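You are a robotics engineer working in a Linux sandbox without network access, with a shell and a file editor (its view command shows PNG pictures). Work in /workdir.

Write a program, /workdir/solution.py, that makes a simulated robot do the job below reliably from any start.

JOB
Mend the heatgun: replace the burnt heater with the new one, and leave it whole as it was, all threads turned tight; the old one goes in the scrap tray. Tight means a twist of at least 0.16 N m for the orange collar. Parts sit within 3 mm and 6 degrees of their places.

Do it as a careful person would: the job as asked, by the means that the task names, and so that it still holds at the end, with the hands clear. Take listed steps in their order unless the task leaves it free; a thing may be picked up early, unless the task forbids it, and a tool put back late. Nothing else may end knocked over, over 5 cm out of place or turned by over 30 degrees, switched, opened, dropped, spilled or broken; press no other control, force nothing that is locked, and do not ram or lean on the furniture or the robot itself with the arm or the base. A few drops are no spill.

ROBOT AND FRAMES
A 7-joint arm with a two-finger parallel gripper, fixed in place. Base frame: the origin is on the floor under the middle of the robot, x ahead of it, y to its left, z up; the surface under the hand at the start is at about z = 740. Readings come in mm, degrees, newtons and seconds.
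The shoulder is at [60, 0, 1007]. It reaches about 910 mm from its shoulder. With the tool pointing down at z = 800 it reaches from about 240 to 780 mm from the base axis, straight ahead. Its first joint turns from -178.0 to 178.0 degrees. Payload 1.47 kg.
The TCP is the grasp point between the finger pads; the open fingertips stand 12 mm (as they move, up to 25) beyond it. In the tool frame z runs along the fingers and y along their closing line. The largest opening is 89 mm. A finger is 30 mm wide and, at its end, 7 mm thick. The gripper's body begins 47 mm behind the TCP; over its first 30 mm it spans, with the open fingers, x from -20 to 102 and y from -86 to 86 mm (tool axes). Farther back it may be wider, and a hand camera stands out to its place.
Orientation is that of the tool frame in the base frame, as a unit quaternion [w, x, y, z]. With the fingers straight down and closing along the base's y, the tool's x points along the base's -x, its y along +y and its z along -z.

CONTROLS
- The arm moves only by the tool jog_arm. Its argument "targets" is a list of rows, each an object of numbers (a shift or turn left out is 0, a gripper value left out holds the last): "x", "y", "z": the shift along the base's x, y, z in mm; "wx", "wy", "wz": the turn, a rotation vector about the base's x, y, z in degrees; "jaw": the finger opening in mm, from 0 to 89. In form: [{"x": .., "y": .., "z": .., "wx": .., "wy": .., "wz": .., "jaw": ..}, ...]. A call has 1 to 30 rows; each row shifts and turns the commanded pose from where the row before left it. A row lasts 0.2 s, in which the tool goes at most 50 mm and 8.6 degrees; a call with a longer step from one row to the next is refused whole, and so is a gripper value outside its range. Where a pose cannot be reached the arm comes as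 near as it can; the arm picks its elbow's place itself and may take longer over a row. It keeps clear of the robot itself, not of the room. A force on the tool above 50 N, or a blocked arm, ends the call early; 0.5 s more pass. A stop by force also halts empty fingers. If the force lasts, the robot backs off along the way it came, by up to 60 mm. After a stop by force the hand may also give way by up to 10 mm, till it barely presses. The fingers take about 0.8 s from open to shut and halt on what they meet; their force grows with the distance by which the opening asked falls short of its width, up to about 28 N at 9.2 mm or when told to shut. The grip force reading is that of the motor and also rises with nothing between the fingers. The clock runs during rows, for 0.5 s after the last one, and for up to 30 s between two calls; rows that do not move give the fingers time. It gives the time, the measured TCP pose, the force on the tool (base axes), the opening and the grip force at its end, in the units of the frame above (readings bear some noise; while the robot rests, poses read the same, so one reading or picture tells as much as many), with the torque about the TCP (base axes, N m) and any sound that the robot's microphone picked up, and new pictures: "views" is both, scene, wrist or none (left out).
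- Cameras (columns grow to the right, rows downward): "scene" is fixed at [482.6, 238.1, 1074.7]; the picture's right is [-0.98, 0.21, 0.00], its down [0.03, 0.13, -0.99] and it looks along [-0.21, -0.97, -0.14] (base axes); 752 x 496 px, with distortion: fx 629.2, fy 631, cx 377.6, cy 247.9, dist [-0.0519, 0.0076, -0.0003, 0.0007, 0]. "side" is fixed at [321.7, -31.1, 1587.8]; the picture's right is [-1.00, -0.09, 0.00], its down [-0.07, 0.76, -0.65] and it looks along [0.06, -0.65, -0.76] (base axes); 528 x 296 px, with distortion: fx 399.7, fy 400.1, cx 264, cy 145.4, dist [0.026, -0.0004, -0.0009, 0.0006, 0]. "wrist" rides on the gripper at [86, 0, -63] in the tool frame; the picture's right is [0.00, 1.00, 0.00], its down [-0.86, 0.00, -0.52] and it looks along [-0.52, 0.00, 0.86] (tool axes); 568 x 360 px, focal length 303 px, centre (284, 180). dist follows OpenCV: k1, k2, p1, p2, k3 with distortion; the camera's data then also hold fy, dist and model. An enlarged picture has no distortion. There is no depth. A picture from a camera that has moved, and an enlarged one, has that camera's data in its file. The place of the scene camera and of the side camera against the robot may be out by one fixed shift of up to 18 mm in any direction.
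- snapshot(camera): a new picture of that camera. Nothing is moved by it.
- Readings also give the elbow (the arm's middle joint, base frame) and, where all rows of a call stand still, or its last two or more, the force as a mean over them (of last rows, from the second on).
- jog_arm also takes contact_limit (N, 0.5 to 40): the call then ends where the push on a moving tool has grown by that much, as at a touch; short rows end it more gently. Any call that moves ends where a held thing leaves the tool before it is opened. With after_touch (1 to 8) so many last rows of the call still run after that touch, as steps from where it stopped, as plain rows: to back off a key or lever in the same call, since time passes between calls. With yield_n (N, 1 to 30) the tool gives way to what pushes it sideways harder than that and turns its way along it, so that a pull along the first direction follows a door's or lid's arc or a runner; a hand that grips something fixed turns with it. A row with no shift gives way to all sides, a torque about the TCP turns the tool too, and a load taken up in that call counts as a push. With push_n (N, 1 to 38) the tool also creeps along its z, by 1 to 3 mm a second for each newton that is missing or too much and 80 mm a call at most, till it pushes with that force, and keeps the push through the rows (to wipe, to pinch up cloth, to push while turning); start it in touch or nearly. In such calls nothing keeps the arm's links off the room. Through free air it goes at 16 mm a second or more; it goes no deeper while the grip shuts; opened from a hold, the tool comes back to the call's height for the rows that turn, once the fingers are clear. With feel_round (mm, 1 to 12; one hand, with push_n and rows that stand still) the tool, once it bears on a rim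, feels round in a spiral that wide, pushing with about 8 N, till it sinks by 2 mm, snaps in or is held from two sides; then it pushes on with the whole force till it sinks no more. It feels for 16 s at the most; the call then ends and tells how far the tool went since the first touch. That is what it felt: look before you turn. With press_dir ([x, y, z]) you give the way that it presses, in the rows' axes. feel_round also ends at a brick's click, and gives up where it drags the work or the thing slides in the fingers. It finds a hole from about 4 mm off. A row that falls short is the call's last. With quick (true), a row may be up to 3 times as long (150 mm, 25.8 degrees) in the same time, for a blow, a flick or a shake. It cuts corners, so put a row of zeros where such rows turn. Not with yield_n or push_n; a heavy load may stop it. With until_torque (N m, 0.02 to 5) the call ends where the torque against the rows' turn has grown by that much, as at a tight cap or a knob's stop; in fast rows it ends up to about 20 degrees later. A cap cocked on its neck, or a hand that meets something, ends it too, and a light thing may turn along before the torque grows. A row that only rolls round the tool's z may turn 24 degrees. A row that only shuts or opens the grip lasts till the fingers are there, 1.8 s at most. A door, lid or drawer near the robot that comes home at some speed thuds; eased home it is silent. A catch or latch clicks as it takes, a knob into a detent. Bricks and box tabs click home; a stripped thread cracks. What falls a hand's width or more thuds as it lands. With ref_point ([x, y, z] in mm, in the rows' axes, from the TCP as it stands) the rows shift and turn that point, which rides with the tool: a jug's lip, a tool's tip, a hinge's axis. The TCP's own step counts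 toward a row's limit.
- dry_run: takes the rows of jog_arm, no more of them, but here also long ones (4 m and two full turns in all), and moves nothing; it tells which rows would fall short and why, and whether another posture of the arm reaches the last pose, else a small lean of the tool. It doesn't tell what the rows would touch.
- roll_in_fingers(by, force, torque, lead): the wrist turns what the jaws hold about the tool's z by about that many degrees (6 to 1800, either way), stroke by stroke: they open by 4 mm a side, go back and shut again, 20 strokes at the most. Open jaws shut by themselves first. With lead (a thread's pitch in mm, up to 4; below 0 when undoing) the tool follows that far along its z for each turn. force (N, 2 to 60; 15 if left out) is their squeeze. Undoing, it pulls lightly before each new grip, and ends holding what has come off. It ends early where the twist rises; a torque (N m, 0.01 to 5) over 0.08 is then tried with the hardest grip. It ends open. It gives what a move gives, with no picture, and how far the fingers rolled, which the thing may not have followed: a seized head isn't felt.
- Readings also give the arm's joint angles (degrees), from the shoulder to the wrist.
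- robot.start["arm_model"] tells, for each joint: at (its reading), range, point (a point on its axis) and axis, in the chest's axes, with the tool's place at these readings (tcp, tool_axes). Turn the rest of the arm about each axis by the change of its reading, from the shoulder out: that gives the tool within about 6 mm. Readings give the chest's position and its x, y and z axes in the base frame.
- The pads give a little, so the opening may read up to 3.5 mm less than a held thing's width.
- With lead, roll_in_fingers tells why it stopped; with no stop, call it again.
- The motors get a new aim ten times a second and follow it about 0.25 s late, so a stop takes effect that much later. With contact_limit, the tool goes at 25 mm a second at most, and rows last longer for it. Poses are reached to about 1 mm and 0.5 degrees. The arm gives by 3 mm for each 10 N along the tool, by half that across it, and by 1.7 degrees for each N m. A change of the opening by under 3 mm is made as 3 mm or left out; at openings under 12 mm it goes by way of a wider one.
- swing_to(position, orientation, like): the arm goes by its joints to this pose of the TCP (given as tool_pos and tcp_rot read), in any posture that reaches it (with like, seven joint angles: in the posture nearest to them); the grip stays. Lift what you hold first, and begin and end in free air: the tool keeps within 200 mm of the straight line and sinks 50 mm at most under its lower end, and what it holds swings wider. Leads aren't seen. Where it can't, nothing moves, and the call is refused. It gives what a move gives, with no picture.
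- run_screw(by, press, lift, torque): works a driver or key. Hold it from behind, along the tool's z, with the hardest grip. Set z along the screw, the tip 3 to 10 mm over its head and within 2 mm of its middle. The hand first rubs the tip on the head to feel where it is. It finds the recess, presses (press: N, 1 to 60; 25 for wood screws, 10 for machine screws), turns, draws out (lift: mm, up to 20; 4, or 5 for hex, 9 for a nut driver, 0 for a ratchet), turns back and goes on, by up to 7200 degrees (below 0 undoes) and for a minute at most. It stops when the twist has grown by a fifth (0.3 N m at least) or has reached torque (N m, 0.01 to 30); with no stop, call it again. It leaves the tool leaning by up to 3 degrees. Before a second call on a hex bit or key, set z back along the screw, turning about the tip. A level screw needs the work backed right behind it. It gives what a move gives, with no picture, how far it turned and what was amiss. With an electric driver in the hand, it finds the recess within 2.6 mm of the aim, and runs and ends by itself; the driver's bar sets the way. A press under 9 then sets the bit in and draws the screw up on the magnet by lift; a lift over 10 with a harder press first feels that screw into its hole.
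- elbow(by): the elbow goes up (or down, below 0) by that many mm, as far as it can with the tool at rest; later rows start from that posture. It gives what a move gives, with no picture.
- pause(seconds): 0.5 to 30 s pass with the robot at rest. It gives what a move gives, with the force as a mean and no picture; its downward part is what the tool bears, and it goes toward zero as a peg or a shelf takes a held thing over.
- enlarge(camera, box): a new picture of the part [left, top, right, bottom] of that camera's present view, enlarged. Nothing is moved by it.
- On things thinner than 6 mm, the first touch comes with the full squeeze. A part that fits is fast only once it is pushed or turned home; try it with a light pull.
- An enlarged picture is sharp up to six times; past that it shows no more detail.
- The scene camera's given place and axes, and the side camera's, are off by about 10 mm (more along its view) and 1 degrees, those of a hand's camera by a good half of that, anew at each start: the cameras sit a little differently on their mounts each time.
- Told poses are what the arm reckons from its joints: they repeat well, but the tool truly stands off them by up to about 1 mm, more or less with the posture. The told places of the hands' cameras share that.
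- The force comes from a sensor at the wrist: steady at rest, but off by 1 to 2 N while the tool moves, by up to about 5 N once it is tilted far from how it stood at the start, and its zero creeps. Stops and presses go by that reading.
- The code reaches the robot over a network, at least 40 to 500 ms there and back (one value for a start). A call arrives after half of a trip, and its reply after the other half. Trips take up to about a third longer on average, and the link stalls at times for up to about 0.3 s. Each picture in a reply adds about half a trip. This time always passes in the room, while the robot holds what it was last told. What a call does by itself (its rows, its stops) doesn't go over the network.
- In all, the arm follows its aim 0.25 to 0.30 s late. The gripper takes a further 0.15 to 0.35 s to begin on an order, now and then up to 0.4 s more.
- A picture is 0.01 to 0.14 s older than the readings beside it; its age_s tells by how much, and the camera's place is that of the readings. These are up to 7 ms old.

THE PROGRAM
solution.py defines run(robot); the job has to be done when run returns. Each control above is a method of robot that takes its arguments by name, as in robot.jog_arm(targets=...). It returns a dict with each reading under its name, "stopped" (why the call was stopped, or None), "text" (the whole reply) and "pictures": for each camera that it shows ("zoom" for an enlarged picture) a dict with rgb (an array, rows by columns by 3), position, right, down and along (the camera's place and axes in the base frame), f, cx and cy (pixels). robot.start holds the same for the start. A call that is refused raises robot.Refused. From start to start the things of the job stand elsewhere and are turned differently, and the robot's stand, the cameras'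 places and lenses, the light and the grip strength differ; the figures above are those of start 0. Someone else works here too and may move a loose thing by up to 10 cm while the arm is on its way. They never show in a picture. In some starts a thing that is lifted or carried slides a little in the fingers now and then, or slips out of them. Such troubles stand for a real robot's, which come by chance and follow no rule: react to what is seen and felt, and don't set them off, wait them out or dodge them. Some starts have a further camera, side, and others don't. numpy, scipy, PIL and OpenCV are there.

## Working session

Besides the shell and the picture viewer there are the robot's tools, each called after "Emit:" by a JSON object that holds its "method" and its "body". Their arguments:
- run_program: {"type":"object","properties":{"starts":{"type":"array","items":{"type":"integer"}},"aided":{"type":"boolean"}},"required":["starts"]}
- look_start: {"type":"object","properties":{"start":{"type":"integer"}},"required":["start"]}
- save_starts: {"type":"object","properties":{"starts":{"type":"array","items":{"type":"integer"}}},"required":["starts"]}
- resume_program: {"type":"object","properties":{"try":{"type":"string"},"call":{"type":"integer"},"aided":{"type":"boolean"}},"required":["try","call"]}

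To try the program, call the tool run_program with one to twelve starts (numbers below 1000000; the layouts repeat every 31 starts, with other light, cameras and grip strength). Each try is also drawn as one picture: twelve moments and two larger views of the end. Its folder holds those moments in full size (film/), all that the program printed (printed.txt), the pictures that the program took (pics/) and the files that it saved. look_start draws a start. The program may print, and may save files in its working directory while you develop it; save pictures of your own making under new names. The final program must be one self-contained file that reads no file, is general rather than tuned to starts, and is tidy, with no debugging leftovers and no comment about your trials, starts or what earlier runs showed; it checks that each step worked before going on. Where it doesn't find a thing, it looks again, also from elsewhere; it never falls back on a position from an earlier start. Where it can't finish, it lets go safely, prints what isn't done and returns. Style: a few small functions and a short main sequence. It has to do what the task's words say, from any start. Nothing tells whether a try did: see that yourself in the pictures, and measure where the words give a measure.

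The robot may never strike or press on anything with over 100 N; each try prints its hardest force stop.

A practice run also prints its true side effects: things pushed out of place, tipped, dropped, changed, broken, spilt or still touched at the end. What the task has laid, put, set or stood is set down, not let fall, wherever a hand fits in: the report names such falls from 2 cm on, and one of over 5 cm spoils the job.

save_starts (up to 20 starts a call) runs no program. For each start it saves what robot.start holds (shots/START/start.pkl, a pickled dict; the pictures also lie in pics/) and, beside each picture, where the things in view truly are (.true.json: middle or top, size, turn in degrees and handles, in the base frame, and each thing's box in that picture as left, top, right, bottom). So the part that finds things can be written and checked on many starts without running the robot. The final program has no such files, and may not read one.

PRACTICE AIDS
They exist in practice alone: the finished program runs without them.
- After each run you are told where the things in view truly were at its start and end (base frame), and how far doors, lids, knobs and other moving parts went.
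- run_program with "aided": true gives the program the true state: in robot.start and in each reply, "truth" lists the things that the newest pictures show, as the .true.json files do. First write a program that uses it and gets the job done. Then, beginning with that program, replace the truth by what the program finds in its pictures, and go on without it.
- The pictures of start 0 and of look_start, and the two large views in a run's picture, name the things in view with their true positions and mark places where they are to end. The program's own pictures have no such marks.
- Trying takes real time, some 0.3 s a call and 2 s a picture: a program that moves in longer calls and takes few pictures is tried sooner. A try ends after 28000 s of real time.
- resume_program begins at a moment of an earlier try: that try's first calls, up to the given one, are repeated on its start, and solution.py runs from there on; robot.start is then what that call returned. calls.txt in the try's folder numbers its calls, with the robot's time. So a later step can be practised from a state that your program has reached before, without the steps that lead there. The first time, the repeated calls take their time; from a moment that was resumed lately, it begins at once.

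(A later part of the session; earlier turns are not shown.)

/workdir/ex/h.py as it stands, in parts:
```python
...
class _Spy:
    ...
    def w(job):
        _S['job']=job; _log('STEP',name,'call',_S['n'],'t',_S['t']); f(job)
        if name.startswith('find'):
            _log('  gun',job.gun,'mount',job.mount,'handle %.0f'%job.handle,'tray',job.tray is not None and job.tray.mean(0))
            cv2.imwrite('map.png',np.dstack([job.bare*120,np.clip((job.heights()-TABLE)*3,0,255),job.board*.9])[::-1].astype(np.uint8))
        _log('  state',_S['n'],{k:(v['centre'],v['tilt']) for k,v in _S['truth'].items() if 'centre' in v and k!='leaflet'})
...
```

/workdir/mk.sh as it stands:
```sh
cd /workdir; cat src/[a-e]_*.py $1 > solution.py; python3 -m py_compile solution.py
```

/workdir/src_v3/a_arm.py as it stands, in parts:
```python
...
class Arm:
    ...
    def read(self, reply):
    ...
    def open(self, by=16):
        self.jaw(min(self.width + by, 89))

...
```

Emit:
{"method": "run_program", "body": {"starts": [3125,3187]}}

```text
start 3125: the program ran to its end; ended at 727 s after 424 calls; force stops 0; side effects: none; picture: runs/042_start3125/film.png
truly, at the start (base frame, mm): steel barrel middle [190.0, 628.0, 878.0], turned 0.0 degrees; heater middle [303.0, 504.0, 753.0], turned 139.0 degrees; orange collar middle [190.0, 628.0, 829.0], turned 0.0 degrees; gun scrap top [499.0, 697.0, 744.0], turned 27.0 degrees
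truly, at the end (base frame, mm): steel barrel middle [190.0, 629.0, 878.0], turned 0.0 degrees; heater middle [190.0, 628.0, 856.0], turned -124.0 degrees; orange collar middle [190.0, 628.0, 829.0], turned 9.0 degrees; burnt heater middle [505.0, 689.0, 757.0], turned 2.0 degrees; gun scrap top [499.0, 697.0, 744.0], turned 27.0 degrees; leaflet middle [161.0, 848.0, 873.0], turned -9.0 degrees
The collar is tight: 0.38 N m.
The heatgun is mended.

start 3187: the program ran to its end; ended at 722 s after 443 calls; force stops 0; side effects: none; picture: runs/042_start3187/film.png
truly, at the start (base frame, mm): steel barrel middle [190.0, 628.0, 878.0], turned 0.0 degrees; heater middle [303.0, 504.0, 753.0], turned 139.0 degrees; orange collar middle [190.0, 628.0, 829.0], turned 0.0 degrees; gun scrap top [499.0, 697.0, 744.0], turned 27.0 degrees
truly, at the end (base frame, mm): steel barrel middle [190.0, 627.0, 878.0], turned -1.0 degrees; heater middle [190.0, 628.0, 856.0], turned -123.0 degrees; orange collar middle [190.0, 628.0, 829.0], turned 88.0 degrees; burnt heater middle [501.0, 690.0, 757.0], turned -27.0 degrees; gun scrap top [499.0, 698.0, 744.0], turned 27.0 degrees; leaflet middle [161.0, 848.0, 873.0], turned -9.0 degrees
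Trouble: the burnt heater is still in its socket.
The collar is tight: 0.86 N m.
The heatgun is mended.
```

```bash
cd /workdir && grep -n -B22 -A3 "still in its socket" runs/042_start3187/out.txt | sed 's/q\[[-0-9,]*\]//; s/  */ /g' | cut -c1-170; grep -n "plug_in" runs/042_start3125/out.txt | sed 's/q\[[-0-9,]*\]//; s/  */ /g' | cut -c1-120; grep -n "pull_old" runs/042_start3187/out.txt | tail -22| sed 's/q\[[-0-9,]*\]//; s/  */ /g' | cut -c1-120
```

```text
201- fit022 #184 <genexpr> collar s0.00 foot[190.9 627.9 819. ] moved[-0. 0. 0.] turn0.0 axis[ 0. 0. 100.]
202- fit023 #184 <genexpr> sleeve with the spacer s0.00 foot[190.9 627.9 834. ] moved[0. 0. 0.] turn0.0 axis[ 0. 0. 100.]
203- fit024 #184 <genexpr> spacer s0.00 foot[190.9 627.9 884. ] moved[0. 0. 0.] turn0.0 axis[ 0. 0. 100.]
204- fit025 #184 <genexpr> sleeve s0.02 foot[187.1 630.3 834. ] moved[-3.9 2.3 0. ] turn0.0 axis[ 0. 0. 100.]
205- fit026 #184 <genexpr> burnt heater s0.64 foot[191.3 628.3 818. ] moved[0.3 0.4 0. ] turn0.0 axis[ 0. 0. 100.]
206- fit027 #184 <genexpr> new heater s0.01 foot[184.8 627. 818. ] moved[-6.1 -1. 0. ] turn0.0 axis[ 0. 0. 100.]
207- outermost ('burnt heater', array([ 0.3, 0.4, -10. ]))
208- #185 309s take_upright<pull_old_heater p[191.3 627.7 963. ] F[-0.2 -0.2 -0.3] Tz-0.01 w39.6 
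209- #186 314s take_upright<pull_old_heater p[191.7 627.7 861.6] F[-0.1 0. -0.3] Tz-0.01 w39.6 
210- #187 314s settle<take_upright p[189.9 628.1 862. ] F[-0.4 0.2 -0.2] Tz-0.01 w39.6 
211- #188 315s settle<take_upright p[191.6 627.7 862.1] F[-0.2 -0.2 0.1] Tz-0.02 w39.6 
212- #189 316s settle<take_upright p[191.5 627.7 862.3] F[-0.2 -0.2 0.1] Tz-0.02 w39.6 
213- #190 318s jaw<close_on p[191.3 628.6 862.2] F[ 0.3 0. -0.1] Tz-0.05 w22.0 
214- #191 318s pull_old_heater<scrap_old_heater p[191.3 628.6 862.2] F[ 0.6 2.3 -5.1] Tz-0.04 w22.0 
215- #192 319s pull_old_heater<scrap_old_heater p[191.3 628.6 862.2] F[ 0.8 4.2 -10.6] Tz-0.03 w21.6 
216- #193 320s pull_old_heater<scrap_old_heater p[191.3 628.5 862.3] F[ 1.2 6.4 -14.6] Tz-0.02 w21.6 
217- #194 321s pull_old_heater<scrap_old_heater p[191.3 628.4 864.1] F[ 1.6 7.1 -15.7] Tz-0.01 w21.6 
218- #195 322s pull_old_heater<scrap_old_heater p[191.1 628.5 878.2] F[-0.3 -2. 1.3] Tz0.02 w22.0 
219- #196 322s pull_old_heater<scrap_old_heater p[191.1 628.5 877.7] F[-0.3 -0.6 -0.2] Tz-0.05 w22.0 
220- #197 323s holds_fast<pull_old_heater p[191.1 628.5 877.7] F[ 0.2 2.2 -6.6] Tz-0.03 w22.0 
221- #198 324s holds_fast<pull_old_heater p[191.1 628.5 877.7] F[-0.6 -2. -0.1] Tz-0.03 w22.0 
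222- #199 326s jaw<open p[191.8 628. 878.4] F[-0.1 -0.2 -0.4] Tz0.00 w37.6 
223:TROUBLE Trouble the burnt heater is still in its socket
224- #200 328s jaw<open p[191.8 628. 878.4] F[ 0. -0.2 -0.3] Tz0.00 w53.7 
225- #201 329s rise<free_hand p[192.2 628.2 948.5] F[ 0.1 0. -0.2] Tz0.00 w53.7 
226- #202 331s rise<free_hand p[ 191.8 628.4 1015.2] F[0.3 0. 0. ] Tz0.00 w53.7 
304: #267 440s settle<plug_in p[186.7 610.2 879.8] F[-0.3 -0.2 -0.1] Tz-0.03 w21.8 
305: #268 441s settle<plug_in p[187.5 609. 877.7] F[-0.3 -0.3 -0.2] Tz-0.04 w21.8 
306: #269 442s settle<plug_in p[186.5 610.1 878.1] F[-0.4 -0.4 -0.2] Tz-0.04 w21.8 
307: #270 444s lower<plug_in p[187.6 609.5 870.6] F[ 0.6 -0.9 -0.5] Tz-0.07 w21.8 STOP stopped in row 6: the force on th
308: #271 444s press<plug_in p[187.5 609.4 870.7] F[ 1.6 -2.1 0.9] Tz-0.09 w21.8 
309: #272 445s press<plug_in p[187.6 609.3 870.5] F[ 0.2 -2.5 2.9] Tz-0.04 w21.8 
310: #273 446s press<plug_in p[187.3 609. 870. ] F[ 0.9 -2.4 5. ] Tz-0.08 w21.8 
311: #274 447s press<plug_in p[187.5 609. 869.1] F[ 1. -3.1 6.8] Tz-0.07 w21.8 
312: #275 448s press<plug_in p[187.2 609. 868.1] F[ 0.5 -2.5 8.1] Tz-0.06 w21.8 
313: #276 449s press<plug_in p[187.2 608.8 867.7] F[ 0.2 -3. 10.2] Tz-0.07 w21.8 
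314: #277 450s press<plug_in p[187.2 608.6 867.3] F[ 1. -2.4 11.2] Tz-0.08 w21.8 
315: #278 451s press<plug_in p[187.2 608.4 866.9] F[ 0.6 -1.8 12.8] Tz-0.06 w21.8 
316: #279 452s press<plug_in p[187.5 609.4 867.3] F[ 1.8 1.2 -0.1] Tz-0.08 w21.8 
217: #194 321s pull_old_heater<scrap_old_heater p[191.3 628.4 864.1] F[ 1.6 7.1 -15.7] Tz-0.01 w21.6 
218: #195 322s pull_old_heater<scrap_old_heater p[191.1 628.5 878.2] F[-0.3 -2. 1.3] Tz0.02 w22.0 
219: #196 322s pull_old_heater<scrap_old_heater p[191.1 628.5 877.7] F[-0.3 -0.6 -0.2] Tz-0.05 w22.0 
220: #197 323s holds_fast<pull_old_heater p[191.1 628.5 877.7] F[ 0.2 2.2 -6.6] Tz-0.03 w22.0 
221: #198 324s holds_fast<pull_old_heater p[191.1 628.5 877.7] F[-0.6 -2. -0.1] Tz-0.03 w22.0 
236: #205 334s take_upright<pull_old_heater p[191.6 628. 963.2] F[-0.1 -0.2 0.2] Tz-0.02 w39.6 
237: #206 339s take_upright<pull_old_heater p[191.1 627.5 861.5] F[-0.1 -0.2 -0.3] Tz-0.01 w39.6 
240: #209 342s pull_old_heater<scrap_old_heater p[191.3 627.5 864. ] F[ 0.7 -2.1 -1.2] Tz-0.03 w21.6 
241: #210 343s pull_old_heater<scrap_old_heater p[191.3 627.5 864. ] F[ 1.4 -1.2 -7.8] Tz-0.03 w21.6 
242: #211 344s pull_old_heater<scrap_old_heater p[191.2 627.6 864. ] F[ 1.9 0.1 -14.8] Tz-0.04 w21.6 
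243: #212 345s pull_old_heater<scrap_old_heater p[189.3 633.4 884.6] F[-0.7 -0.9 0.8] Tz-0.03 w21.6 HEARD pop 
244: #213 345s pull_old_heater<scrap_old_heater p[189.5 633.5 885.3] F[-0.5 0. -0.6] Tz-0.02 w21.6 
245: #214 346s holds_fast<pull_old_heater p[189.4 633.1 887.9] F[ 0.2 0.1 -0.2] Tz-0.02 w21.6 
246: #215 347s holds_fast<pull_old_heater p[189.4 633.3 884.5] F[-0.4 0.1 -0.3] Tz-0.03 w21.6 
247: #216 348s lift_off<pull_old_heater p[189.4 633.2 886.9] F[-0.4 -0.3 -0.5] Tz-0.02 w21.6 
248: #217 349s lift_off<pull_old_heater p[189.4 633.2 888.8] F[-0.2 -0.1 -0.7] Tz-0.02 w21.6 
249: #218 350s lift_off<pull_old_heater p[189.4 633.3 890.7] F[-0.1 -0.2 -0.8] Tz0.00 w21.6 
250: #219 351s lift_off<pull_old_heater p[189.4 633.3 892.5] F[-0.1 -0.1 -0.5] Tz-0.02 w21.6 
251: #220 351s lift_off<pull_old_heater p[189.4 633.5 894.6] F[-0.1 -0.2 -0.4] Tz-0.01 w21.6 
252: #221 352s lift_off<pull_old_heater p[189.2 633.5 896.5] F[ 0. -0.4 -0.3] Tz-0.02 w21.6 
253: #222 353s lift_off<pull_old_heater p[189.3 633.5 898.5] F[-0.4 -0.1 -0.6] Tz-0.03 w21.6 
254: #223 357s lift_off<pull_old_heater p[189.8 633. 979.8] F[ 0.1 0.3 -0.3] Tz-0.02 w21.6 
```

View /workdir/runs/042_start3187/film.png

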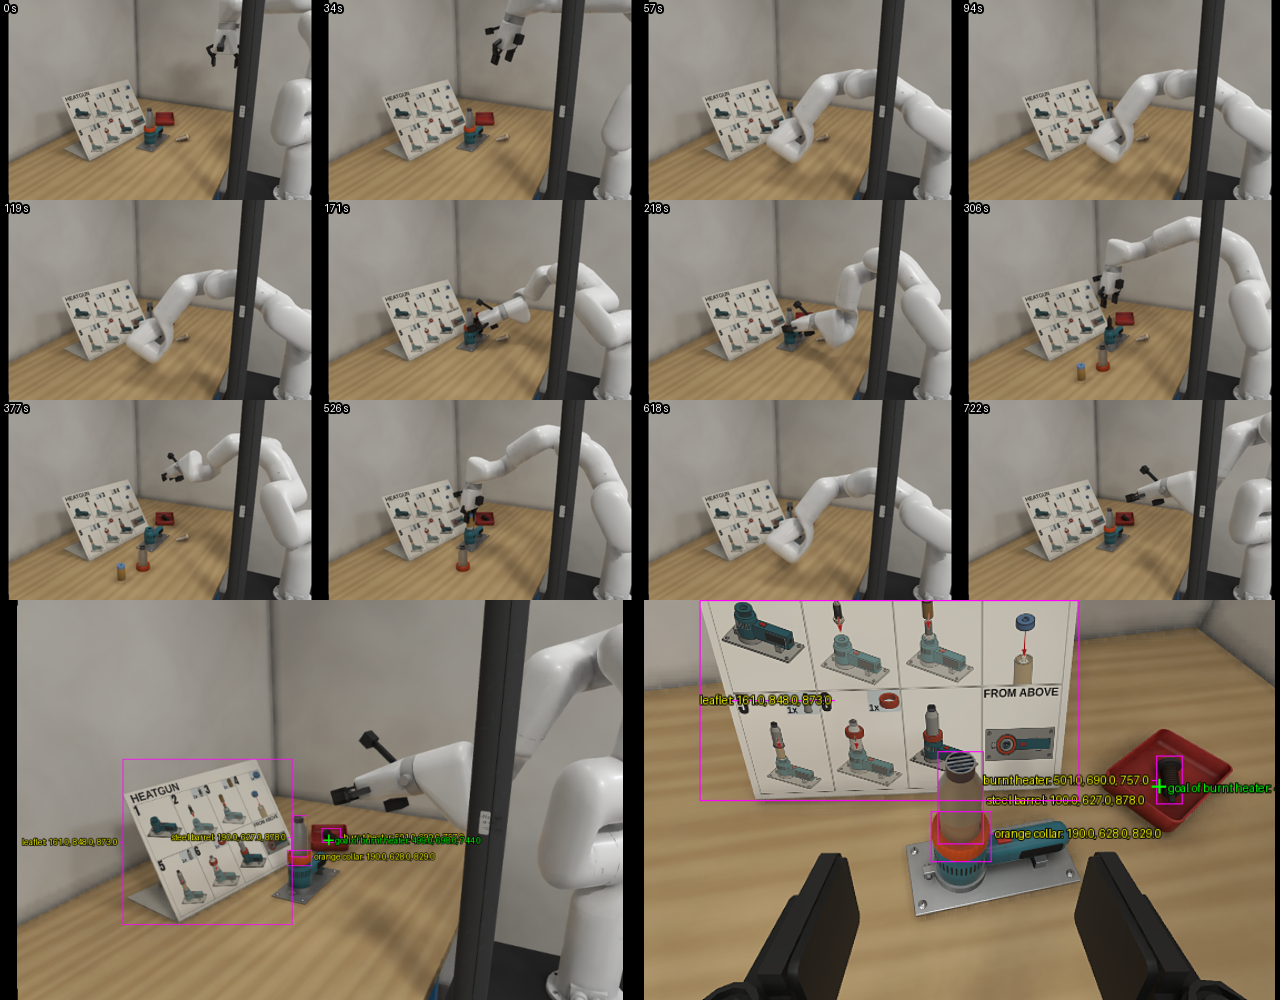

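```bash
cd /workdir && cat > t27.py <<'EOF'
import glob,re,sys
import numpy as np
for d in sorted(glob.glob('runs/0[2-9]*')):
    try: L=open(d+'/out.txt').read().split('\n')
    except: continue
    rows=[l for l in L if re.search(r's pull_old_heater<',l)]
    if not rows: continue
    o=[]
    for l in rows:
        m=re.search(r'p\[([^\]]*)\] F\[([^\]]*)\].* w([\d.]+)',l); p=[float(x) for x in m[1].split()]; F=[float(x) for x in m[2].split()]
        o.append('%.0f/%.0f%s'%(p[2]-860,-F[2],'P' if 'pop' in l else ''))
    print(d[5:].replace('start',''),int(d.split('start')[1])%31,' '.join(o))
EOF
python3 t27.py | tail -60
```

```text
027_11 11 3/4 3/9 3/13 6/13 18/-0P 18/0
027_12 12 2/5 2/10 2/14 2/17 5/17 19/1P 20/1
027_2 2 2/4 2/8 2/13 2/17 5/16 20/0P 20/0
027_9 9 2/5 2/11 4/13 14/1P 14/1
028_13 13 2/5 2/10 2/14 4/15 17/1P 17/0
028_14 14 2/4 2/8 2/12 2/15 3/17 25/-2P 26/0
028_15 15 2/4 2/8 2/12 5/13 18/-0P 17/-0
028_16 16 2/5 2/9 2/13 2/17 6/10 21/1P 20/1
028_17 17 2/4 2/9 2/13 5/13 18/0P 17/0
028_18 18 2/5 2/9 2/14 3/16 7/7 21/0P 20/0
028_19 19 2/5 2/11 4/12 14/0 14/-1
028_20 20 2/5 2/9 2/14 3/16 19/-2P 19/-0
028_21 21 3/4 3/9 4/13 6/13 17/0P 17/0
028_22 22 3/4 3/9 3/13 3/17 6/17 21/0P 20/0
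028_23 23 2/5 2/11 2/15 17/-0P 17/1
028_24 24 2/5 2/10 2/14 4/15 16/1P 16/0
029_25 25 2/5 2/11 3/14 14/1P 14/1
029_26 26 2/5 2/11 3/14 5/14 15/0P 16/0
029_27 27 2/6 2/10 2/14 15/1P 14/1
029_28 28 2/4 2/8 2/12 2/16 5/16 20/0P 20/0
029_29 29 2/5 2/11 2/15 2/19 5/18 20/1P 20/0
029_3 3 2/5 2/11 3/14 10/2P 11/-0
029_4 4 2/3 2/8 3/12 6/13 17/-0P 17/0
029_5 5 2/5 2/10 2/15 2/19 5/18 20/1P 21/0
029_6 6 2/4 2/9 2/12 3/14 16/-0P 16/0
030_1003 11 2/5 2/11 2/15 4/17 19/1P 19/0
030_1010 18 2/5 2/12 3/14 14/1P 14/1
030_1017 25 3/3 3/9 3/13 4/15 19/0P 19/-0
030_1024 1 2/4 2/8 2/12 2/16 3/18 12/2P 12/-0
030_2000 16 2/5 2/12 4/13 14/0P 14/0
030_2005 21 2/5 2/9 2/13 2/17 4/18 18/2P 18/1
030_2011 27 3/5 3/9 3/13 3/17 5/16 20/-0P 20/0
030_2018 3 2/5 2/11 2/14 5/14 15/0P 15/1
030_34 3 2/4 2/8 2/12 3/16 5/15 20/-0P 20/0
030_50 19 2/6 2/12 2/16 3/18 19/-1P 19/1
030_61 30 2/4 2/9 2/13 4/14 18/1P 18/1
030_81 19 2/5 2/13 4/15 19/-0P 20/1
034_1017 25 2/4 2/8 2/13 3/15 19/0P 19/0
034_1024 1 2/3 2/6 2/10 2/14 3/18 6/17 22/-0P 23/-0
034_2011 27 2/5 2/9 2/14 3/16 6/16 20/0P 20/0
035_25 25 2/5 2/10 2/14 6/8 17/1P 17/1
035_26 26 2/5 2/11 2/14 5/14 17/0P 16/0
035_3 3 2/4 2/8 3/13 4/14 17/-0P 17/-0
035_4 4 2/5 2/11 3/13 13/1P 13/-0
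035_5 5 1/4 1/8 1/13 1/17 3/18 19/-0P 18/0
035_6 6 2/4 2/9 2/14 4/16 18/1P 18/0
037_3101 1 2/4 2/10 2/13 4/14 18/-0P 18/-0
037_3107 7 3/4 3/9 3/12 13/0P 12/-1
037_3113 13 2/5 2/10 2/14 4/16 16/0P 16/0
037_3119 19 2/5 2/10 4/13 14/0P 14/0
037_3125 25 2/4 2/8 2/12 4/13 17/-0P 17/0
037_3131 0 2/5 2/10 2/14 5/16 16/0P 16/0
037_3137 6 2/4 2/8 2/13 2/17 4/18 21/-1P 20/-0
037_3143 12 2/5 2/11 3/14 5/14 18/0P 18/1
037_3149 18 2/5 2/9 2/13 4/14 15/1P 16/1
037_3156 25 2/5 2/11 2/15 3/18 23/-3P 23/1
037_3175 13 2/4 2/9 3/12 5/13 18/0P 18/0
037_3187 25 1/5 1/11 1/15 3/16 16/1P 16/0
042_3125 25 2/5 2/10 3/14 6/10 17/0P 17/0
042_3187 25 2/5 2/11 2/15 4/16 18/-1 18/0 4/1 4/8 4/15 25/-1P 25/1
```

```bash
cd /workdir && sh mk.sh && python3 - <<'EOF'
import ast,re,collections
src=open('solution.py').read(); t=ast.parse(src)
names=collections.Counter()
for n in ast.walk(t):
    if isinstance(n,ast.Name) and isinstance(n.ctx,ast.Load): names[n.id]+=1
    if isinstance(n,ast.Attribute) and isinstance(n.ctx,ast.Load): names[n.attr]+=1
for n in ast.walk(t):
    if isinstance(n,(ast.FunctionDef,ast.ClassDef)) and not names[n.name]: print('unused def',n.name)
    if isinstance(n,ast.Attribute) and isinstance(n.ctx,ast.Store) and not names[n.attr]: print('unused attr',n.attr)
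for n in t.body:
    if isinstance(n,ast.Assign):
        for x in ast.walk(n):
            if isinstance(x,ast.Name) and isinstance(x.ctx,ast.Store) and not names[x.id]: print('unused const',x.id)
for f in ast.walk(t):
    if isinstance(f,ast.FunctionDef):
        loads={x.id for x in ast.walk(f) if isinstance(x,ast.Name) and isinstance(x.ctx,ast.Load)}
        st={x.id for x in ast.walk(f) if isinstance(x,ast.Name) and isinstance(x.ctx,ast.Store)}|{a.arg for a in f.args.args}
        u=st-loads-{'_','self'}
        if u: print(f.name,'unused',u)
        if f.end_lineno-f.lineno>24: print('long',f.name,f.end_lineno-f.lineno)
print([ (i+1,len(l)) for i,l in enumerate(src.split('\n')) if len(l)>120])
print(len(src.split('\n')), re.findall(r'open\(|truth|pickle|imwrite|start \d',src))
for k in ('orange','red','teal','blue','brass','brown','wood','any','black','white','coil'): print(k,src.count('"%s"'%k),end='; ')
EOF
grep -n "#" solution.py | cut -c1-170
```

```text
unused def run
unused def __init__
unused def __init__
unused def __init__
[]
1249 ['open(', 'open(', 'open(']
orange 5; red 3; teal 2; blue 3; brass 2; brown 5; wood 4; any 3; black 2; white 4; coil 5; 16:SOCKET = TABLE + 88     # face of the gun's socket
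17:HIGH = TABLE + 275      # height at which the hand travels
18:TOP, SIDE = 10, 68      # lean of the hand when it works from above and from the side
19:MAST = 108              # bearing beyond which the robot's own mast is in the arm's way
20:FIRM = 0.35             # N m: the twist that the collar is given, well over the 0.16 asked
21:EMPTY = 4               # shut fingers that read less than this hold nothing
23:# the gun's plate, clamps and handle: from, to (along the handle), half width, height
33:# ---------------------------------------------------------------- geometry
74:# ---------------------------------------------------------------- the arm
195:# ---------------------------------------------------------------- pictures and models
198:# bands: (from, to, radius, colour) along the axis; the search goes by the colour of the first.
199:# seat: the height of its foot in the gun.
200:# grip, width: how far over its foot it is taken from above, and its width there.
201:# lying: the height of its foot when it lies on its side, and by how much its axis then dips.
214:# what shows of a part between the fingers: the collar as it hangs from the barrel, the heater's cap and tip
218:# hue, half its range and least saturation
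344:        return min([shares @ scores, *2.5 * np.compress(shares > 0.3, scores)])   # no large band may be missing
407:# ---------------------------------------------------------------- the bench as it is known
409:CELL, CELLS = 3.0, 400   # the map of the bench, centred on the gun
410:MATCH = 0.27             # least score of a part that counts as seen
421:        self.places = {}               # a part and its pose, by its name or as what is on the "gun"
422:        self.held = self.hold = None   # the part in the fingers, and its pose in the tool's axes
423:        self.lain = None               # the tool's axes against the heading of a part that was taken lying
526:            errors.append(error - 0.8 * unit(seen) * (error @ unit(seen)))   # distances are the least sure
629:                pose = Pose(pose.foot + length(found) * pose.axis, -pose.axis)   # either end will do as its foot
699:# ---------------------------------------------------------------- taking
824:    axis = spin((turn - 90 * round(turn / 90)) * UP) @ pose.axis   # the closing fingers square it
842:# ---------------------------------------------------------------- placing
961:# ---------------------------------------------------------------- the collar
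1056:# ---------------------------------------------------------------- the steps
```

Emit:
{"method": "run_program", "body": {"starts": [4030,4031,4032,4033,4034,4035,4036,4037,4038,4039,4040,4041]}}

```text
start 4030: the program ran to its end; ended at 778 s after 480 calls; force stops 0; side effects: none; picture: runs/043_start4030/film.png
truly, at the start (base frame, mm): steel barrel middle [380.0, -508.0, 878.0], turned -135.0 degrees; heater middle [323.0, -722.0, 753.0], turned -21.0 degrees; orange collar middle [380.0, -508.0, 829.0], turned -135.0 degrees; gun scrap top [120.0, -673.0, 744.0], turned 126.0 degrees; scrap tray middle [120.0, -673.0, 755.0], turned 126.0 degrees
truly, at the end (base frame, mm): steel barrel middle [381.0, -509.0, 878.0], turned -154.0 degrees; heater middle [381.0, -509.0, 857.0], turned 101.0 degrees; orange collar middle [380.0, -508.0, 829.0], turned -55.0 degrees; burnt heater middle [117.0, -665.0, 757.0], turned -171.0 degrees; gun scrap top [120.0, -673.0, 744.0], turned 126.0 degrees; scrap tray middle [120.0, -673.0, 755.0], turned 126.0 degrees
The collar is tight: 0.46 N m.
The heatgun is mended.

start 4031: the program ran to its end; ended at 741 s after 431 calls; force stops 0; side effects: none; picture: runs/043_start4031/film.png
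truly, at the start (base frame, mm): steel barrel middle [380.0, -578.0, 878.0], turned -135.0 degrees; heater middle [260.0, -794.0, 753.0], turned 26.0 degrees; orange collar middle [380.0, -578.0, 829.0], turned -135.0 degrees; gun scrap top [168.0, -625.0, 744.0], turned -144.0 degrees
truly, at the end (base frame, mm): brown sleeve middle [381.0, -579.0, 859.0], turned -136.0 degrees; blue spacer middle [381.0, -579.0, 890.0], turned -136.0 degrees; steel barrel middle [471.0, -382.0, 790.0], turned -122.0 degrees; heater middle [380.0, -578.0, 856.0], turned 97.0 degrees; orange collar middle [471.0, -382.0, 749.0], turned -36.0 degrees; burnt heater middle [171.0, -621.0, 757.0], turned -174.0 degrees; gun scrap top [168.0, -625.0, 744.0], turned -144.0 degrees; leaflet middle [601.0, -681.0, 873.0], turned -152.0 degrees
Trouble: the part slipped out of the fingers.
Trouble: something is in the way of the barrel with the collar.
Trouble: something is in the way of the barrel with the collar.
Trouble: something is in the way of the barrel with the collar.
Trouble: something is in the way of the barrel with the collar.
Trouble: something is in the way of the barrel with the collar.
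Not done: put the sleeve, the spacer and the barrel back; tighten the collar.

start 4032: the program ran to its end; ended at 666 s after 408 calls; force stops 0; side effects: none; picture: runs/043_start4032/film.png
truly, at the start (base frame, mm): steel barrel middle [40.0, 628.0, 878.0], turned 0.0 degrees; heater middle [254.0, 727.0, 753.0], turned -79.0 degrees; orange collar middle [40.0, 628.0, 829.0], turned 0.0 degrees; gun scrap top [218.0, 506.0, 744.0], turned -35.0 degrees
truly, at the end (base frame, mm): steel barrel middle [40.0, 628.0, 878.0], turned 14.0 degrees; heater middle [40.0, 628.0, 856.0], turned -88.0 degrees; orange collar middle [40.0, 628.0, 829.0], turned 81.0 degrees; burnt heater middle [216.0, 508.0, 757.0], turned -52.0 degrees; gun scrap top [218.0, 507.0, 744.0], turned -35.0 degrees; scrap tray middle [218.0, 507.0, 755.0], turned -35.0 degrees
The collar is tight: 0.87 N m.
The heatgun is mended.

start 4033: the program ran to its end; ended at 703 s after 435 calls; force stops 0; side effects: none; picture: runs/043_start4033/film.png
truly, at the start (base frame, mm): steel barrel middle [508.0, 451.0, 878.0], turned -45.0 degrees; heater middle [819.0, 288.0, 753.0], turned 75.0 degrees; orange collar middle [508.0, 451.0, 829.0], turned -45.0 degrees; gun scrap top [613.0, 227.0, 744.0], turned -82.0 degrees
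truly, at the end (base frame, mm): steel barrel middle [508.0, 451.0, 878.0], turned -41.0 degrees; heater middle [508.0, 451.0, 856.0], turned -155.0 degrees; orange collar middle [508.0, 451.0, 829.0], turned 41.0 degrees; burnt heater middle [605.0, 227.0, 757.0], turned -67.0 degrees; gun scrap top [614.0, 228.0, 744.0], turned -81.0 degrees; scrap tray middle [614.0, 228.0, 755.0], turned -81.0 degrees; leaflet middle [670.0, 612.0, 873.0], turned -48.0 degrees
The collar is tight: 0.44 N m.
The heatgun is mended.

start 4034: the program ran to its end; ended at 698 s after 442 calls; force stops 1, the hardest at 50 N; side effects: none; picture: runs/043_start4034/film.png
truly, at the start (base frame, mm): steel barrel middle [678.0, -140.0, 878.0], turned -90.0 degrees; heater middle [769.0, -403.0, 753.0], turned 46.0 degrees; orange collar middle [678.0, -140.0, 829.0], turned -90.0 degrees; gun scrap top [553.0, -368.0, 744.0], turned -104.0 degrees; scrap tray middle [553.0, -368.0, 755.0], turned -104.0 degrees
truly, at the end (base frame, mm): steel barrel middle [679.0, -140.0, 878.0], turned -91.0 degrees; heater middle [678.0, -140.0, 856.0], turned 145.0 degrees; orange collar middle [678.0, -140.0, 829.0], turned -39.0 degrees; burnt heater middle [547.0, -369.0, 757.0], turned -116.0 degrees; gun scrap top [554.0, -369.0, 744.0], turned -104.0 degrees; scrap tray middle [554.0, -369.0, 755.0], turned -104.0 degrees; leaflet middle [946.0, -42.0, 873.0], turned -107.0 degrees
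The collar is tight: 0.79 N m.
The heatgun is mended.

start 4035: the program ran to its end; ended at 705 s after 452 calls; force stops 0; side effects: none; picture: runs/043_start4035/film.png
truly, at the start (base frame, mm): steel barrel middle [90.0, 628.0, 878.0], turned 0.0 degrees; heater middle [431.0, 754.0, 753.0], turned -154.0 degrees; orange collar middle [90.0, 628.0, 829.0], turned 0.0 degrees; gun scrap top [412.0, 619.0, 744.0], turned -5.0 degrees; scrap tray middle [412.0, 619.0, 755.0], turned -5.0 degrees
truly, at the end (base frame, mm): steel barrel middle [90.0, 629.0, 878.0], turned 0.0 degrees; heater middle [90.0, 628.0, 856.0], turned -69.0 degrees; orange collar middle [90.0, 628.0, 829.0], turned -1.0 degrees; burnt heater middle [414.0, 628.0, 757.0], turned -32.0 degrees; gun scrap top [412.0, 619.0, 744.0], turned -5.0 degrees; scrap tray middle [412.0, 619.0, 755.0], turned -5.0 degrees
The collar is tight: 0.49 N m.
The heatgun is mended.

start 4036: the program ran to its end; ended at 773 s after 424 calls; force stops 0; side effects: none; picture: runs/043_start4036/film.png
truly, at the start (base frame, mm): steel barrel middle [90.0, 628.0, 878.0], turned 0.0 degrees; heater middle [330.0, 649.0, 753.0], turned -129.0 degrees; orange collar middle [90.0, 628.0, 829.0], turned 0.0 degrees; gun scrap top [259.0, 471.0, 744.0], turned 29.0 degrees
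truly, at the end (base frame, mm): steel barrel middle [91.0, 627.0, 878.0], turned 1.0 degrees; heater middle [90.0, 628.0, 856.0], turned -83.0 degrees; orange collar middle [90.0, 628.0, 829.0], turned 1.0 degrees; burnt heater middle [261.0, 463.0, 757.0], turned 6.0 degrees; gun scrap top [259.0, 471.0, 744.0], turned 29.0 degrees; scrap tray middle [259.0, 471.0, 755.0], turned 29.0 degrees; leaflet middle [99.0, 878.0, 873.0], turned -11.0 degrees
The collar is tight: 0.84 N m.
The heatgun is mended.

start 4037: the program ran to its end; ended at 692 s after 430 calls; force stops 0; side effects: none; picture: runs/043_start4037/film.png
truly, at the start (base frame, mm): steel barrel middle [508.0, 451.0, 878.0], turned -45.0 degrees; heater middle [704.0, 417.0, 753.0], turned 173.0 degrees; orange collar middle [508.0, 451.0, 829.0], turned -45.0 degrees; gun scrap top [648.0, 228.0, 744.0], turned -22.0 degrees
truly, at the end (base frame, mm): steel barrel middle [508.0, 452.0, 878.0], turned -46.0 degrees; heater middle [508.0, 451.0, 856.0], turned -112.0 degrees; orange collar middle [508.0, 451.0, 829.0], turned 41.0 degrees; burnt heater middle [637.0, 224.0, 757.0], turned -69.0 degrees; gun scrap top [649.0, 228.0, 744.0], turned -22.0 degrees; scrap tray middle [649.0, 228.0, 755.0], turned -22.0 degrees
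The collar is tight: 0.72 N m.
The heatgun is mended.

start 4038: the program ran to its end; ended at 782 s after 437 calls; force stops 0; side effects: none; picture: runs/043_start4038/film.png
truly, at the start (base frame, mm): steel barrel middle [310.0, -578.0, 878.0], turned -135.0 degrees; heater middle [353.0, -531.0, 756.0], turned -5.0 degrees; orange collar middle [310.0, -578.0, 829.0], turned -135.0 degrees; gun scrap top [420.0, -647.0, 744.0], turned -139.0 degrees
truly, at the end (base frame, mm): steel barrel middle [310.0, -579.0, 878.0], turned -133.0 degrees; heater middle [310.0, -578.0, 856.0], turned 136.0 degrees; orange collar middle [310.0, -578.0, 829.0], turned -47.0 degrees; burnt heater middle [428.0, -634.0, 757.0], turned 142.0 degrees; gun scrap top [420.0, -647.0, 744.0], turned -139.0 degrees; scrap tray middle [420.0, -647.0, 755.0], turned -139.0 degrees
The collar is tight: 0.42 N m.
The heatgun is mended.

start 4039: the program ran to its end; ended at 893 s after 511 calls; force stops 0; side effects: none; picture: runs/043_start4039/film.png
truly, at the start (base frame, mm): steel barrel middle [190.0, 628.0, 878.0], turned 0.0 degrees; heater middle [308.0, 711.0, 753.0], turned -6.0 degrees; orange collar middle [190.0, 628.0, 829.0], turned 0.0 degrees; gun scrap top [423.0, 551.0, 744.0], turned 29.0 degrees
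truly, at the end (base frame, mm): steel barrel middle [190.0, 627.0, 878.0], turned 0.0 degrees; heater middle [190.0, 628.0, 856.0], turned 69.0 degrees; orange collar middle [190.0, 628.0, 829.0], turned 0.0 degrees; burnt heater middle [425.0, 546.0, 757.0], turned -3.0 degrees; gun scrap top [423.0, 551.0, 744.0], turned 29.0 degrees; scrap tray middle [423.0, 551.0, 755.0], turned 29.0 degrees
Trouble: the new heater is not on the gun.
The collar is tight: 0.97 N m.
The heatgun is mended.

start 4040: the program ran to its end; ended at 815 s after 457 calls; force stops 0; side effects: none; picture: runs/043_start4040/film.png
truly, at the start (base frame, mm): steel barrel middle [190.0, 628.0, 878.0], turned 0.0 degrees; heater middle [377.0, 728.0, 753.0], turned -95.0 degrees; orange collar middle [190.0, 628.0, 829.0], turned 0.0 degrees; gun scrap top [458.0, 544.0, 744.0], turned 138.0 degrees; scrap tray middle [458.0, 544.0, 755.0], turned 138.0 degrees
truly, at the end (base frame, mm): steel barrel middle [190.0, 629.0, 878.0], turned 0.0 degrees; heater middle [190.0, 628.0, 856.0], turned -80.0 degrees; orange collar middle [190.0, 628.0, 829.0], turned 5.0 degrees; burnt heater middle [452.0, 543.0, 757.0], turned -38.0 degrees; gun scrap top [458.0, 545.0, 744.0], turned 138.0 degrees; scrap tray middle [458.0, 545.0, 755.0], turned 138.0 degrees
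The collar is tight: 0.71 N m.
The heatgun is mended.

start 4041: the program ran to its end; ended at 730 s after 437 calls; force stops 0; side effects: none; picture: runs/043_start4041/film.png
truly, at the start (base frame, mm): steel barrel middle [508.0, 451.0, 878.0], turned -45.0 degrees; heater middle [687.0, 415.0, 753.0], turned -105.0 degrees; orange collar middle [508.0, 451.0, 829.0], turned -45.0 degrees; gun scrap top [629.0, 233.0, 744.0], turned 73.0 degrees
truly, at the end (base frame, mm): steel barrel middle [508.0, 452.0, 878.0], turned -45.0 degrees; heater middle [508.0, 451.0, 856.0], turned -122.0 degrees; orange collar middle [508.0, 451.0, 829.0], turned 43.0 degrees; burnt heater middle [631.0, 235.0, 757.0], turned -68.0 degrees; gun scrap top [629.0, 233.0, 744.0], turned 73.0 degrees; scrap tray middle [629.0, 233.0, 755.0], turned 73.0 degrees
The collar is tight: 0.43 N m.
The heatgun is mended.
```

View /workdir/runs/043_start4031/film.png

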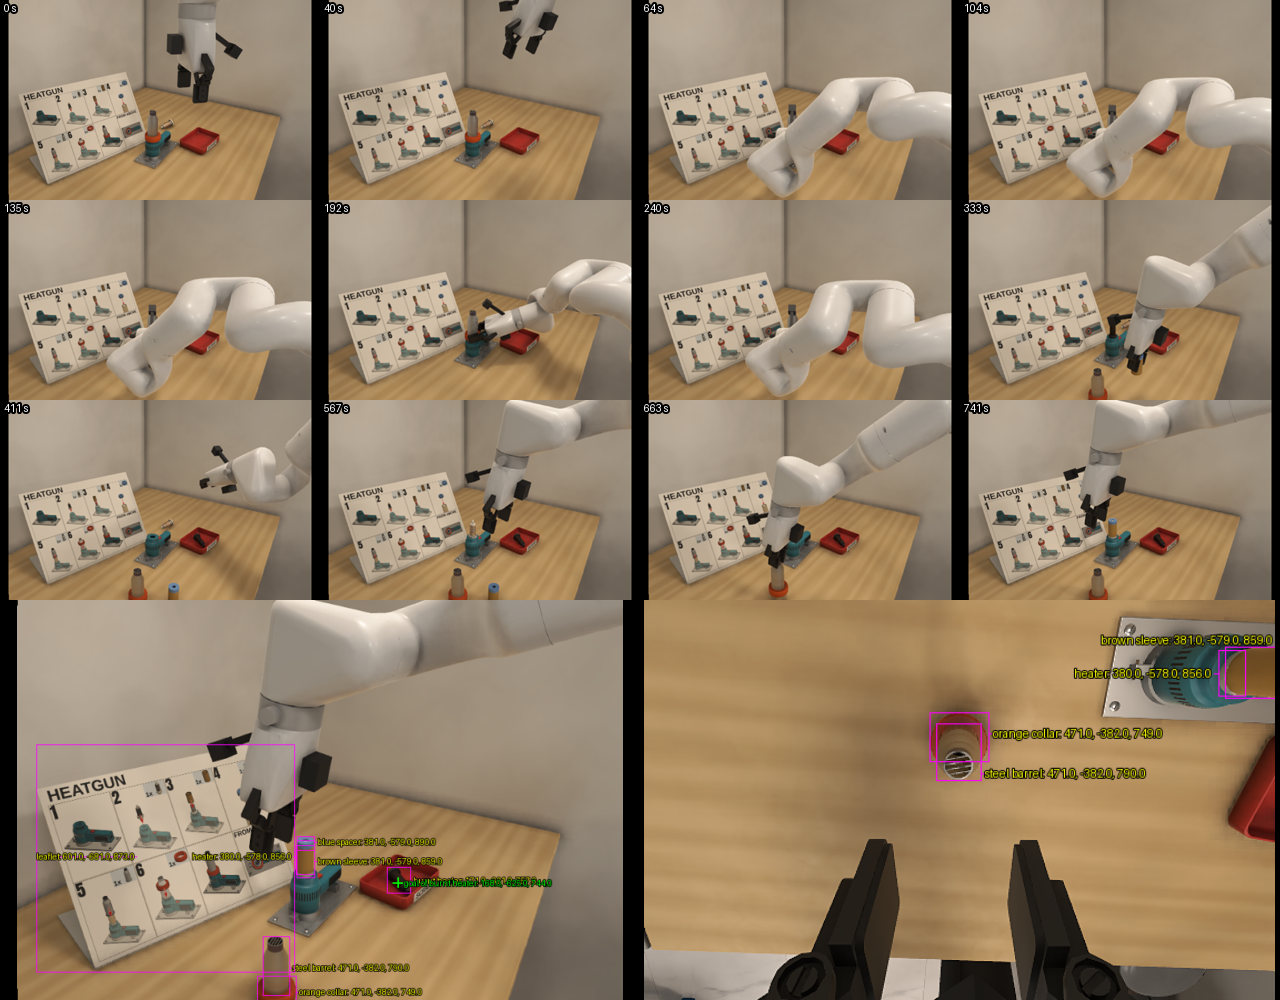

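```bash
cd /workdir && ls runs/043_start4031 ; tail -95 runs/043_start4031/calls.txt | cut -c1-170 | head -60; ls runs/043_start4031/pics | grep png | tail -30 | tr '\n' ' '
```

```text
calls.txt
film
film.png
pics
printed.txt
solution.py
337 597.5 s jog_arm
338 599.2 s jog_arm
339 599.5 s enlarge
340 601.4 s jog_arm
341 602.4 s jog_arm
342 604.6 s swing_to
343 605.6 s jog_arm
344 605.9 s snapshot
345 606.4 s enlarge
346 608.3 s swing_to
347 610.4 s jog_arm
348 610.7 s enlarge
349 612.4 s jog_arm
350 616.8 s jog_arm
351 618.6 s jog_arm
352 620.3 s jog_arm
353 621.8 s jog_arm
354 623.6 s jog_arm
355 625.3 s jog_arm
356 627.4 s swing_to
357 629.2 s jog_arm
358 629.5 s snapshot
359 631.2 s swing_to
360 632.2 s jog_arm
361 632.5 s snapshot
362 635.1 s swing_to
363 637.8 s jog_arm
364 638.1 s enlarge
365 639.5 s jog_arm
366 641.7 s jog_arm
367 643.2 s jog_arm
368 644.6 s jog_arm
369 646.5 s jog_arm
370 648.1 s jog_arm
371 650.4 s swing_to
372 652.3 s jog_arm
373 652.6 s snapshot
374 654.4 s swing_to
375 655.5 s jog_arm
376 655.7 s snapshot
377 658.4 s swing_to
378 660.6 s jog_arm
379 660.9 s enlarge
380 662.9 s jog_arm
381 665.3 s jog_arm
382 666.8 s jog_arm
383 668.3 s jog_arm
384 670.1 s jog_arm
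385 671.8 s jog_arm
386 673.3 s swing_to
387 674.4 s jog_arm
388 674.6 s snapshot
389 676.5 s swing_to
390 677.5 s jog_arm
391 677.8 s snapshot
392 680.4 s swing_to
393 682.6 s jog_arm
394 683.0 s enlarge
395 684.9 s jog_arm
396 687.4 s jog_arm
297_wrist.png 298_zoom.png 301_zoom.png 310_zoom.png 312_zoom.png 331_zoom.png 359_zoom.png 364_wrist.png 365_zoom.png 369_zoom.png 377_zoom.png 386_zoom.png 391_wrist.png 392_zoom.png 395_zoom.png 406_wrist.png 409_wrist.png 412_zoom.png 421_wrist.png 424_wrist.png 427_zoom.png 437_wrist.png 440_wrist.png 443_zoom.png 452_wrist.png 456_wrist.png 459_zoom.png 468_wrist.png 471_wrist.png 474_zoom.png 
```

```bash
cd /workdir && python3 - <<'EOF'
import cv2,numpy as np,json
d='runs/043_start4031/pics/'
fs=['392_zoom','395_zoom','406_wrist','412_zoom','427_zoom','474_zoom']
ims=[cv2.resize(cv2.imread(d+f+'.png'),(568,360)) for f in fs]
for f,i in zip(fs,ims): cv2.putText(i,f,(5,20),0,.7,(0,255,0),2)
cv2.imwrite('v/m2.png',np.vstack([np.hstack(ims[i:i+2]) for i in (0,2,4)]))
EOF
cat runs/043_start4031/printed.txt | head -20
```

```text
Trouble: the part slipped out of the fingers.
Trouble: something is in the way of the barrel with the collar.
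Trouble: something is in the way of the barrel with the collar.
Trouble: something is in the way of the barrel with the collar.
Trouble: something is in the way of the barrel with the collar.
Trouble: something is in the way of the barrel with the collar.
Not done: put the sleeve, the spacer and the barrel back; tighten the collar.
```

View /workdir/v/m2.png

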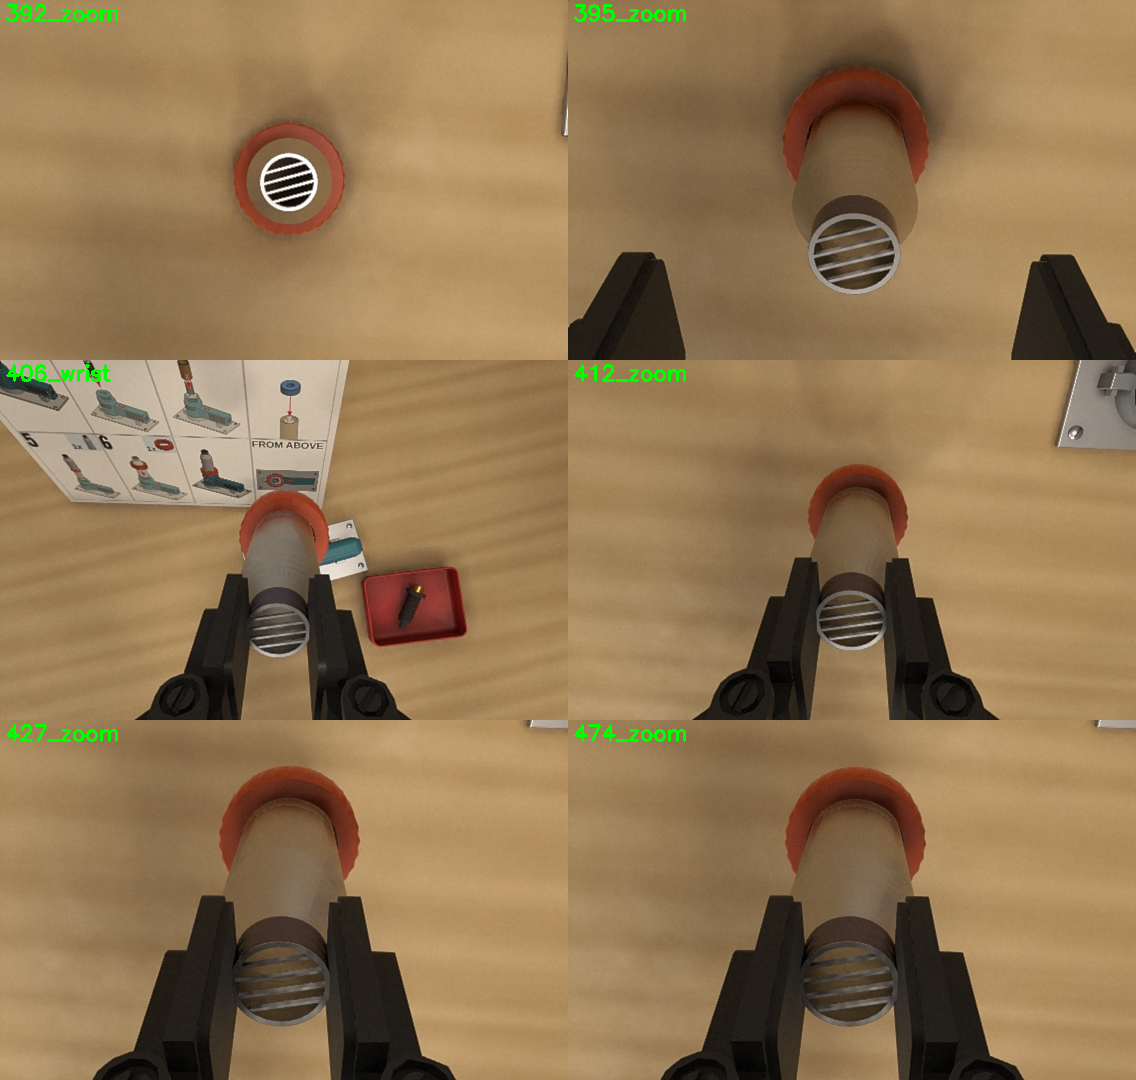

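```bash
cd /workdir && cp solution.py final_v1.py && for d in runs/037* runs/042*; do echo $d $(grep 'press<fit_new' $d/out.txt | sed -E 's/.*F\[ *[-0-9.]+ +[-0-9.]+ +([-0-9.]+) *\].*\] +(.*)/\1\2/' | tr '\n' ' ' | sed 's/  */ /g'); done; grep -i -c "stop" runs/043_start4034/calls.txt; sh mk.sh ex/h.py
```

```text
runs/037_start3101 3.4 5. 7.7 9. 11.9 14.2 16.1 17. 18.2 20.9 22.4 19.6HEARD snap 0.5
runs/037_start3107 2.5 5.3 7. 8.9 11.4 13.5 15.3 15.6 17.8 19.9 21.2 23.7 20.4HEARD snap -0.4
runs/037_start3113 3.6 5.7 8.1 10.7 12.8 15.1 17. 18.6 19.8 22.2 24.3 26.4 28. 23.4HEARD snap 0.4
runs/037_start3119 2.7 4.9 7.4 9.7 11.7 13.3 15.8 17.3 20.1 21.1 23.4 24.7 27.8 24.HEARD snap 0.
runs/037_start3125 2.7 6.2 7.6 10.3 12.3 14.2 15.8 17.1 19.7 17.1HEARD snap 0.3
runs/037_start3131 3.2 5.6 8. 10.9 12.5 14.9 16.8 18.1 15.3HEARD snap 0.
runs/037_start3137 3.8 5.8 10.1 11.5 13.8 14.5 16.9 18.7 21.1 21.8 24.7 21.5HEARD snap -0.1
runs/037_start3143 3.1 5.9 7.6 9.3 12.1 13.8 14.9 17.4 18.7 20.8 22. 18.7HEARD snap -0.4
runs/037_start3149 3. 5.5 8.4 10.7 12. 14.6 16.7 17.8 19. 22.1 24.6 20.8HEARD snap -0.1
runs/037_start3156 3. 5.6 7.6 9.9 12. 13.9 16.4 17.7 19.2 20.7 23.6 25.3 22.7HEARD snap -0.1
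runs/037_start3175 3.6 5.2 8.1 10.5 12.6 14.8 15.2 17.1 14.8HEARD snap 0.2
runs/037_start3187 3. 5.7 7.7 10. 11.8 14.4 16.5 17.8 19.2 21.8 23.3 25. 26.2 23.7HEARD snap 0.3
runs/042_start3125 3.2 4.8 8.4 10.3 11.6 14.5 16.1 17. 19. 16.2HEARD snap 1.
runs/042_start3187 2.9 5.7 7.3 9.8 11.5 14.1 15.8 16.5 19. 21.6 23.3 25.8 26.1 22.9HEARD snap -0.1
0
```

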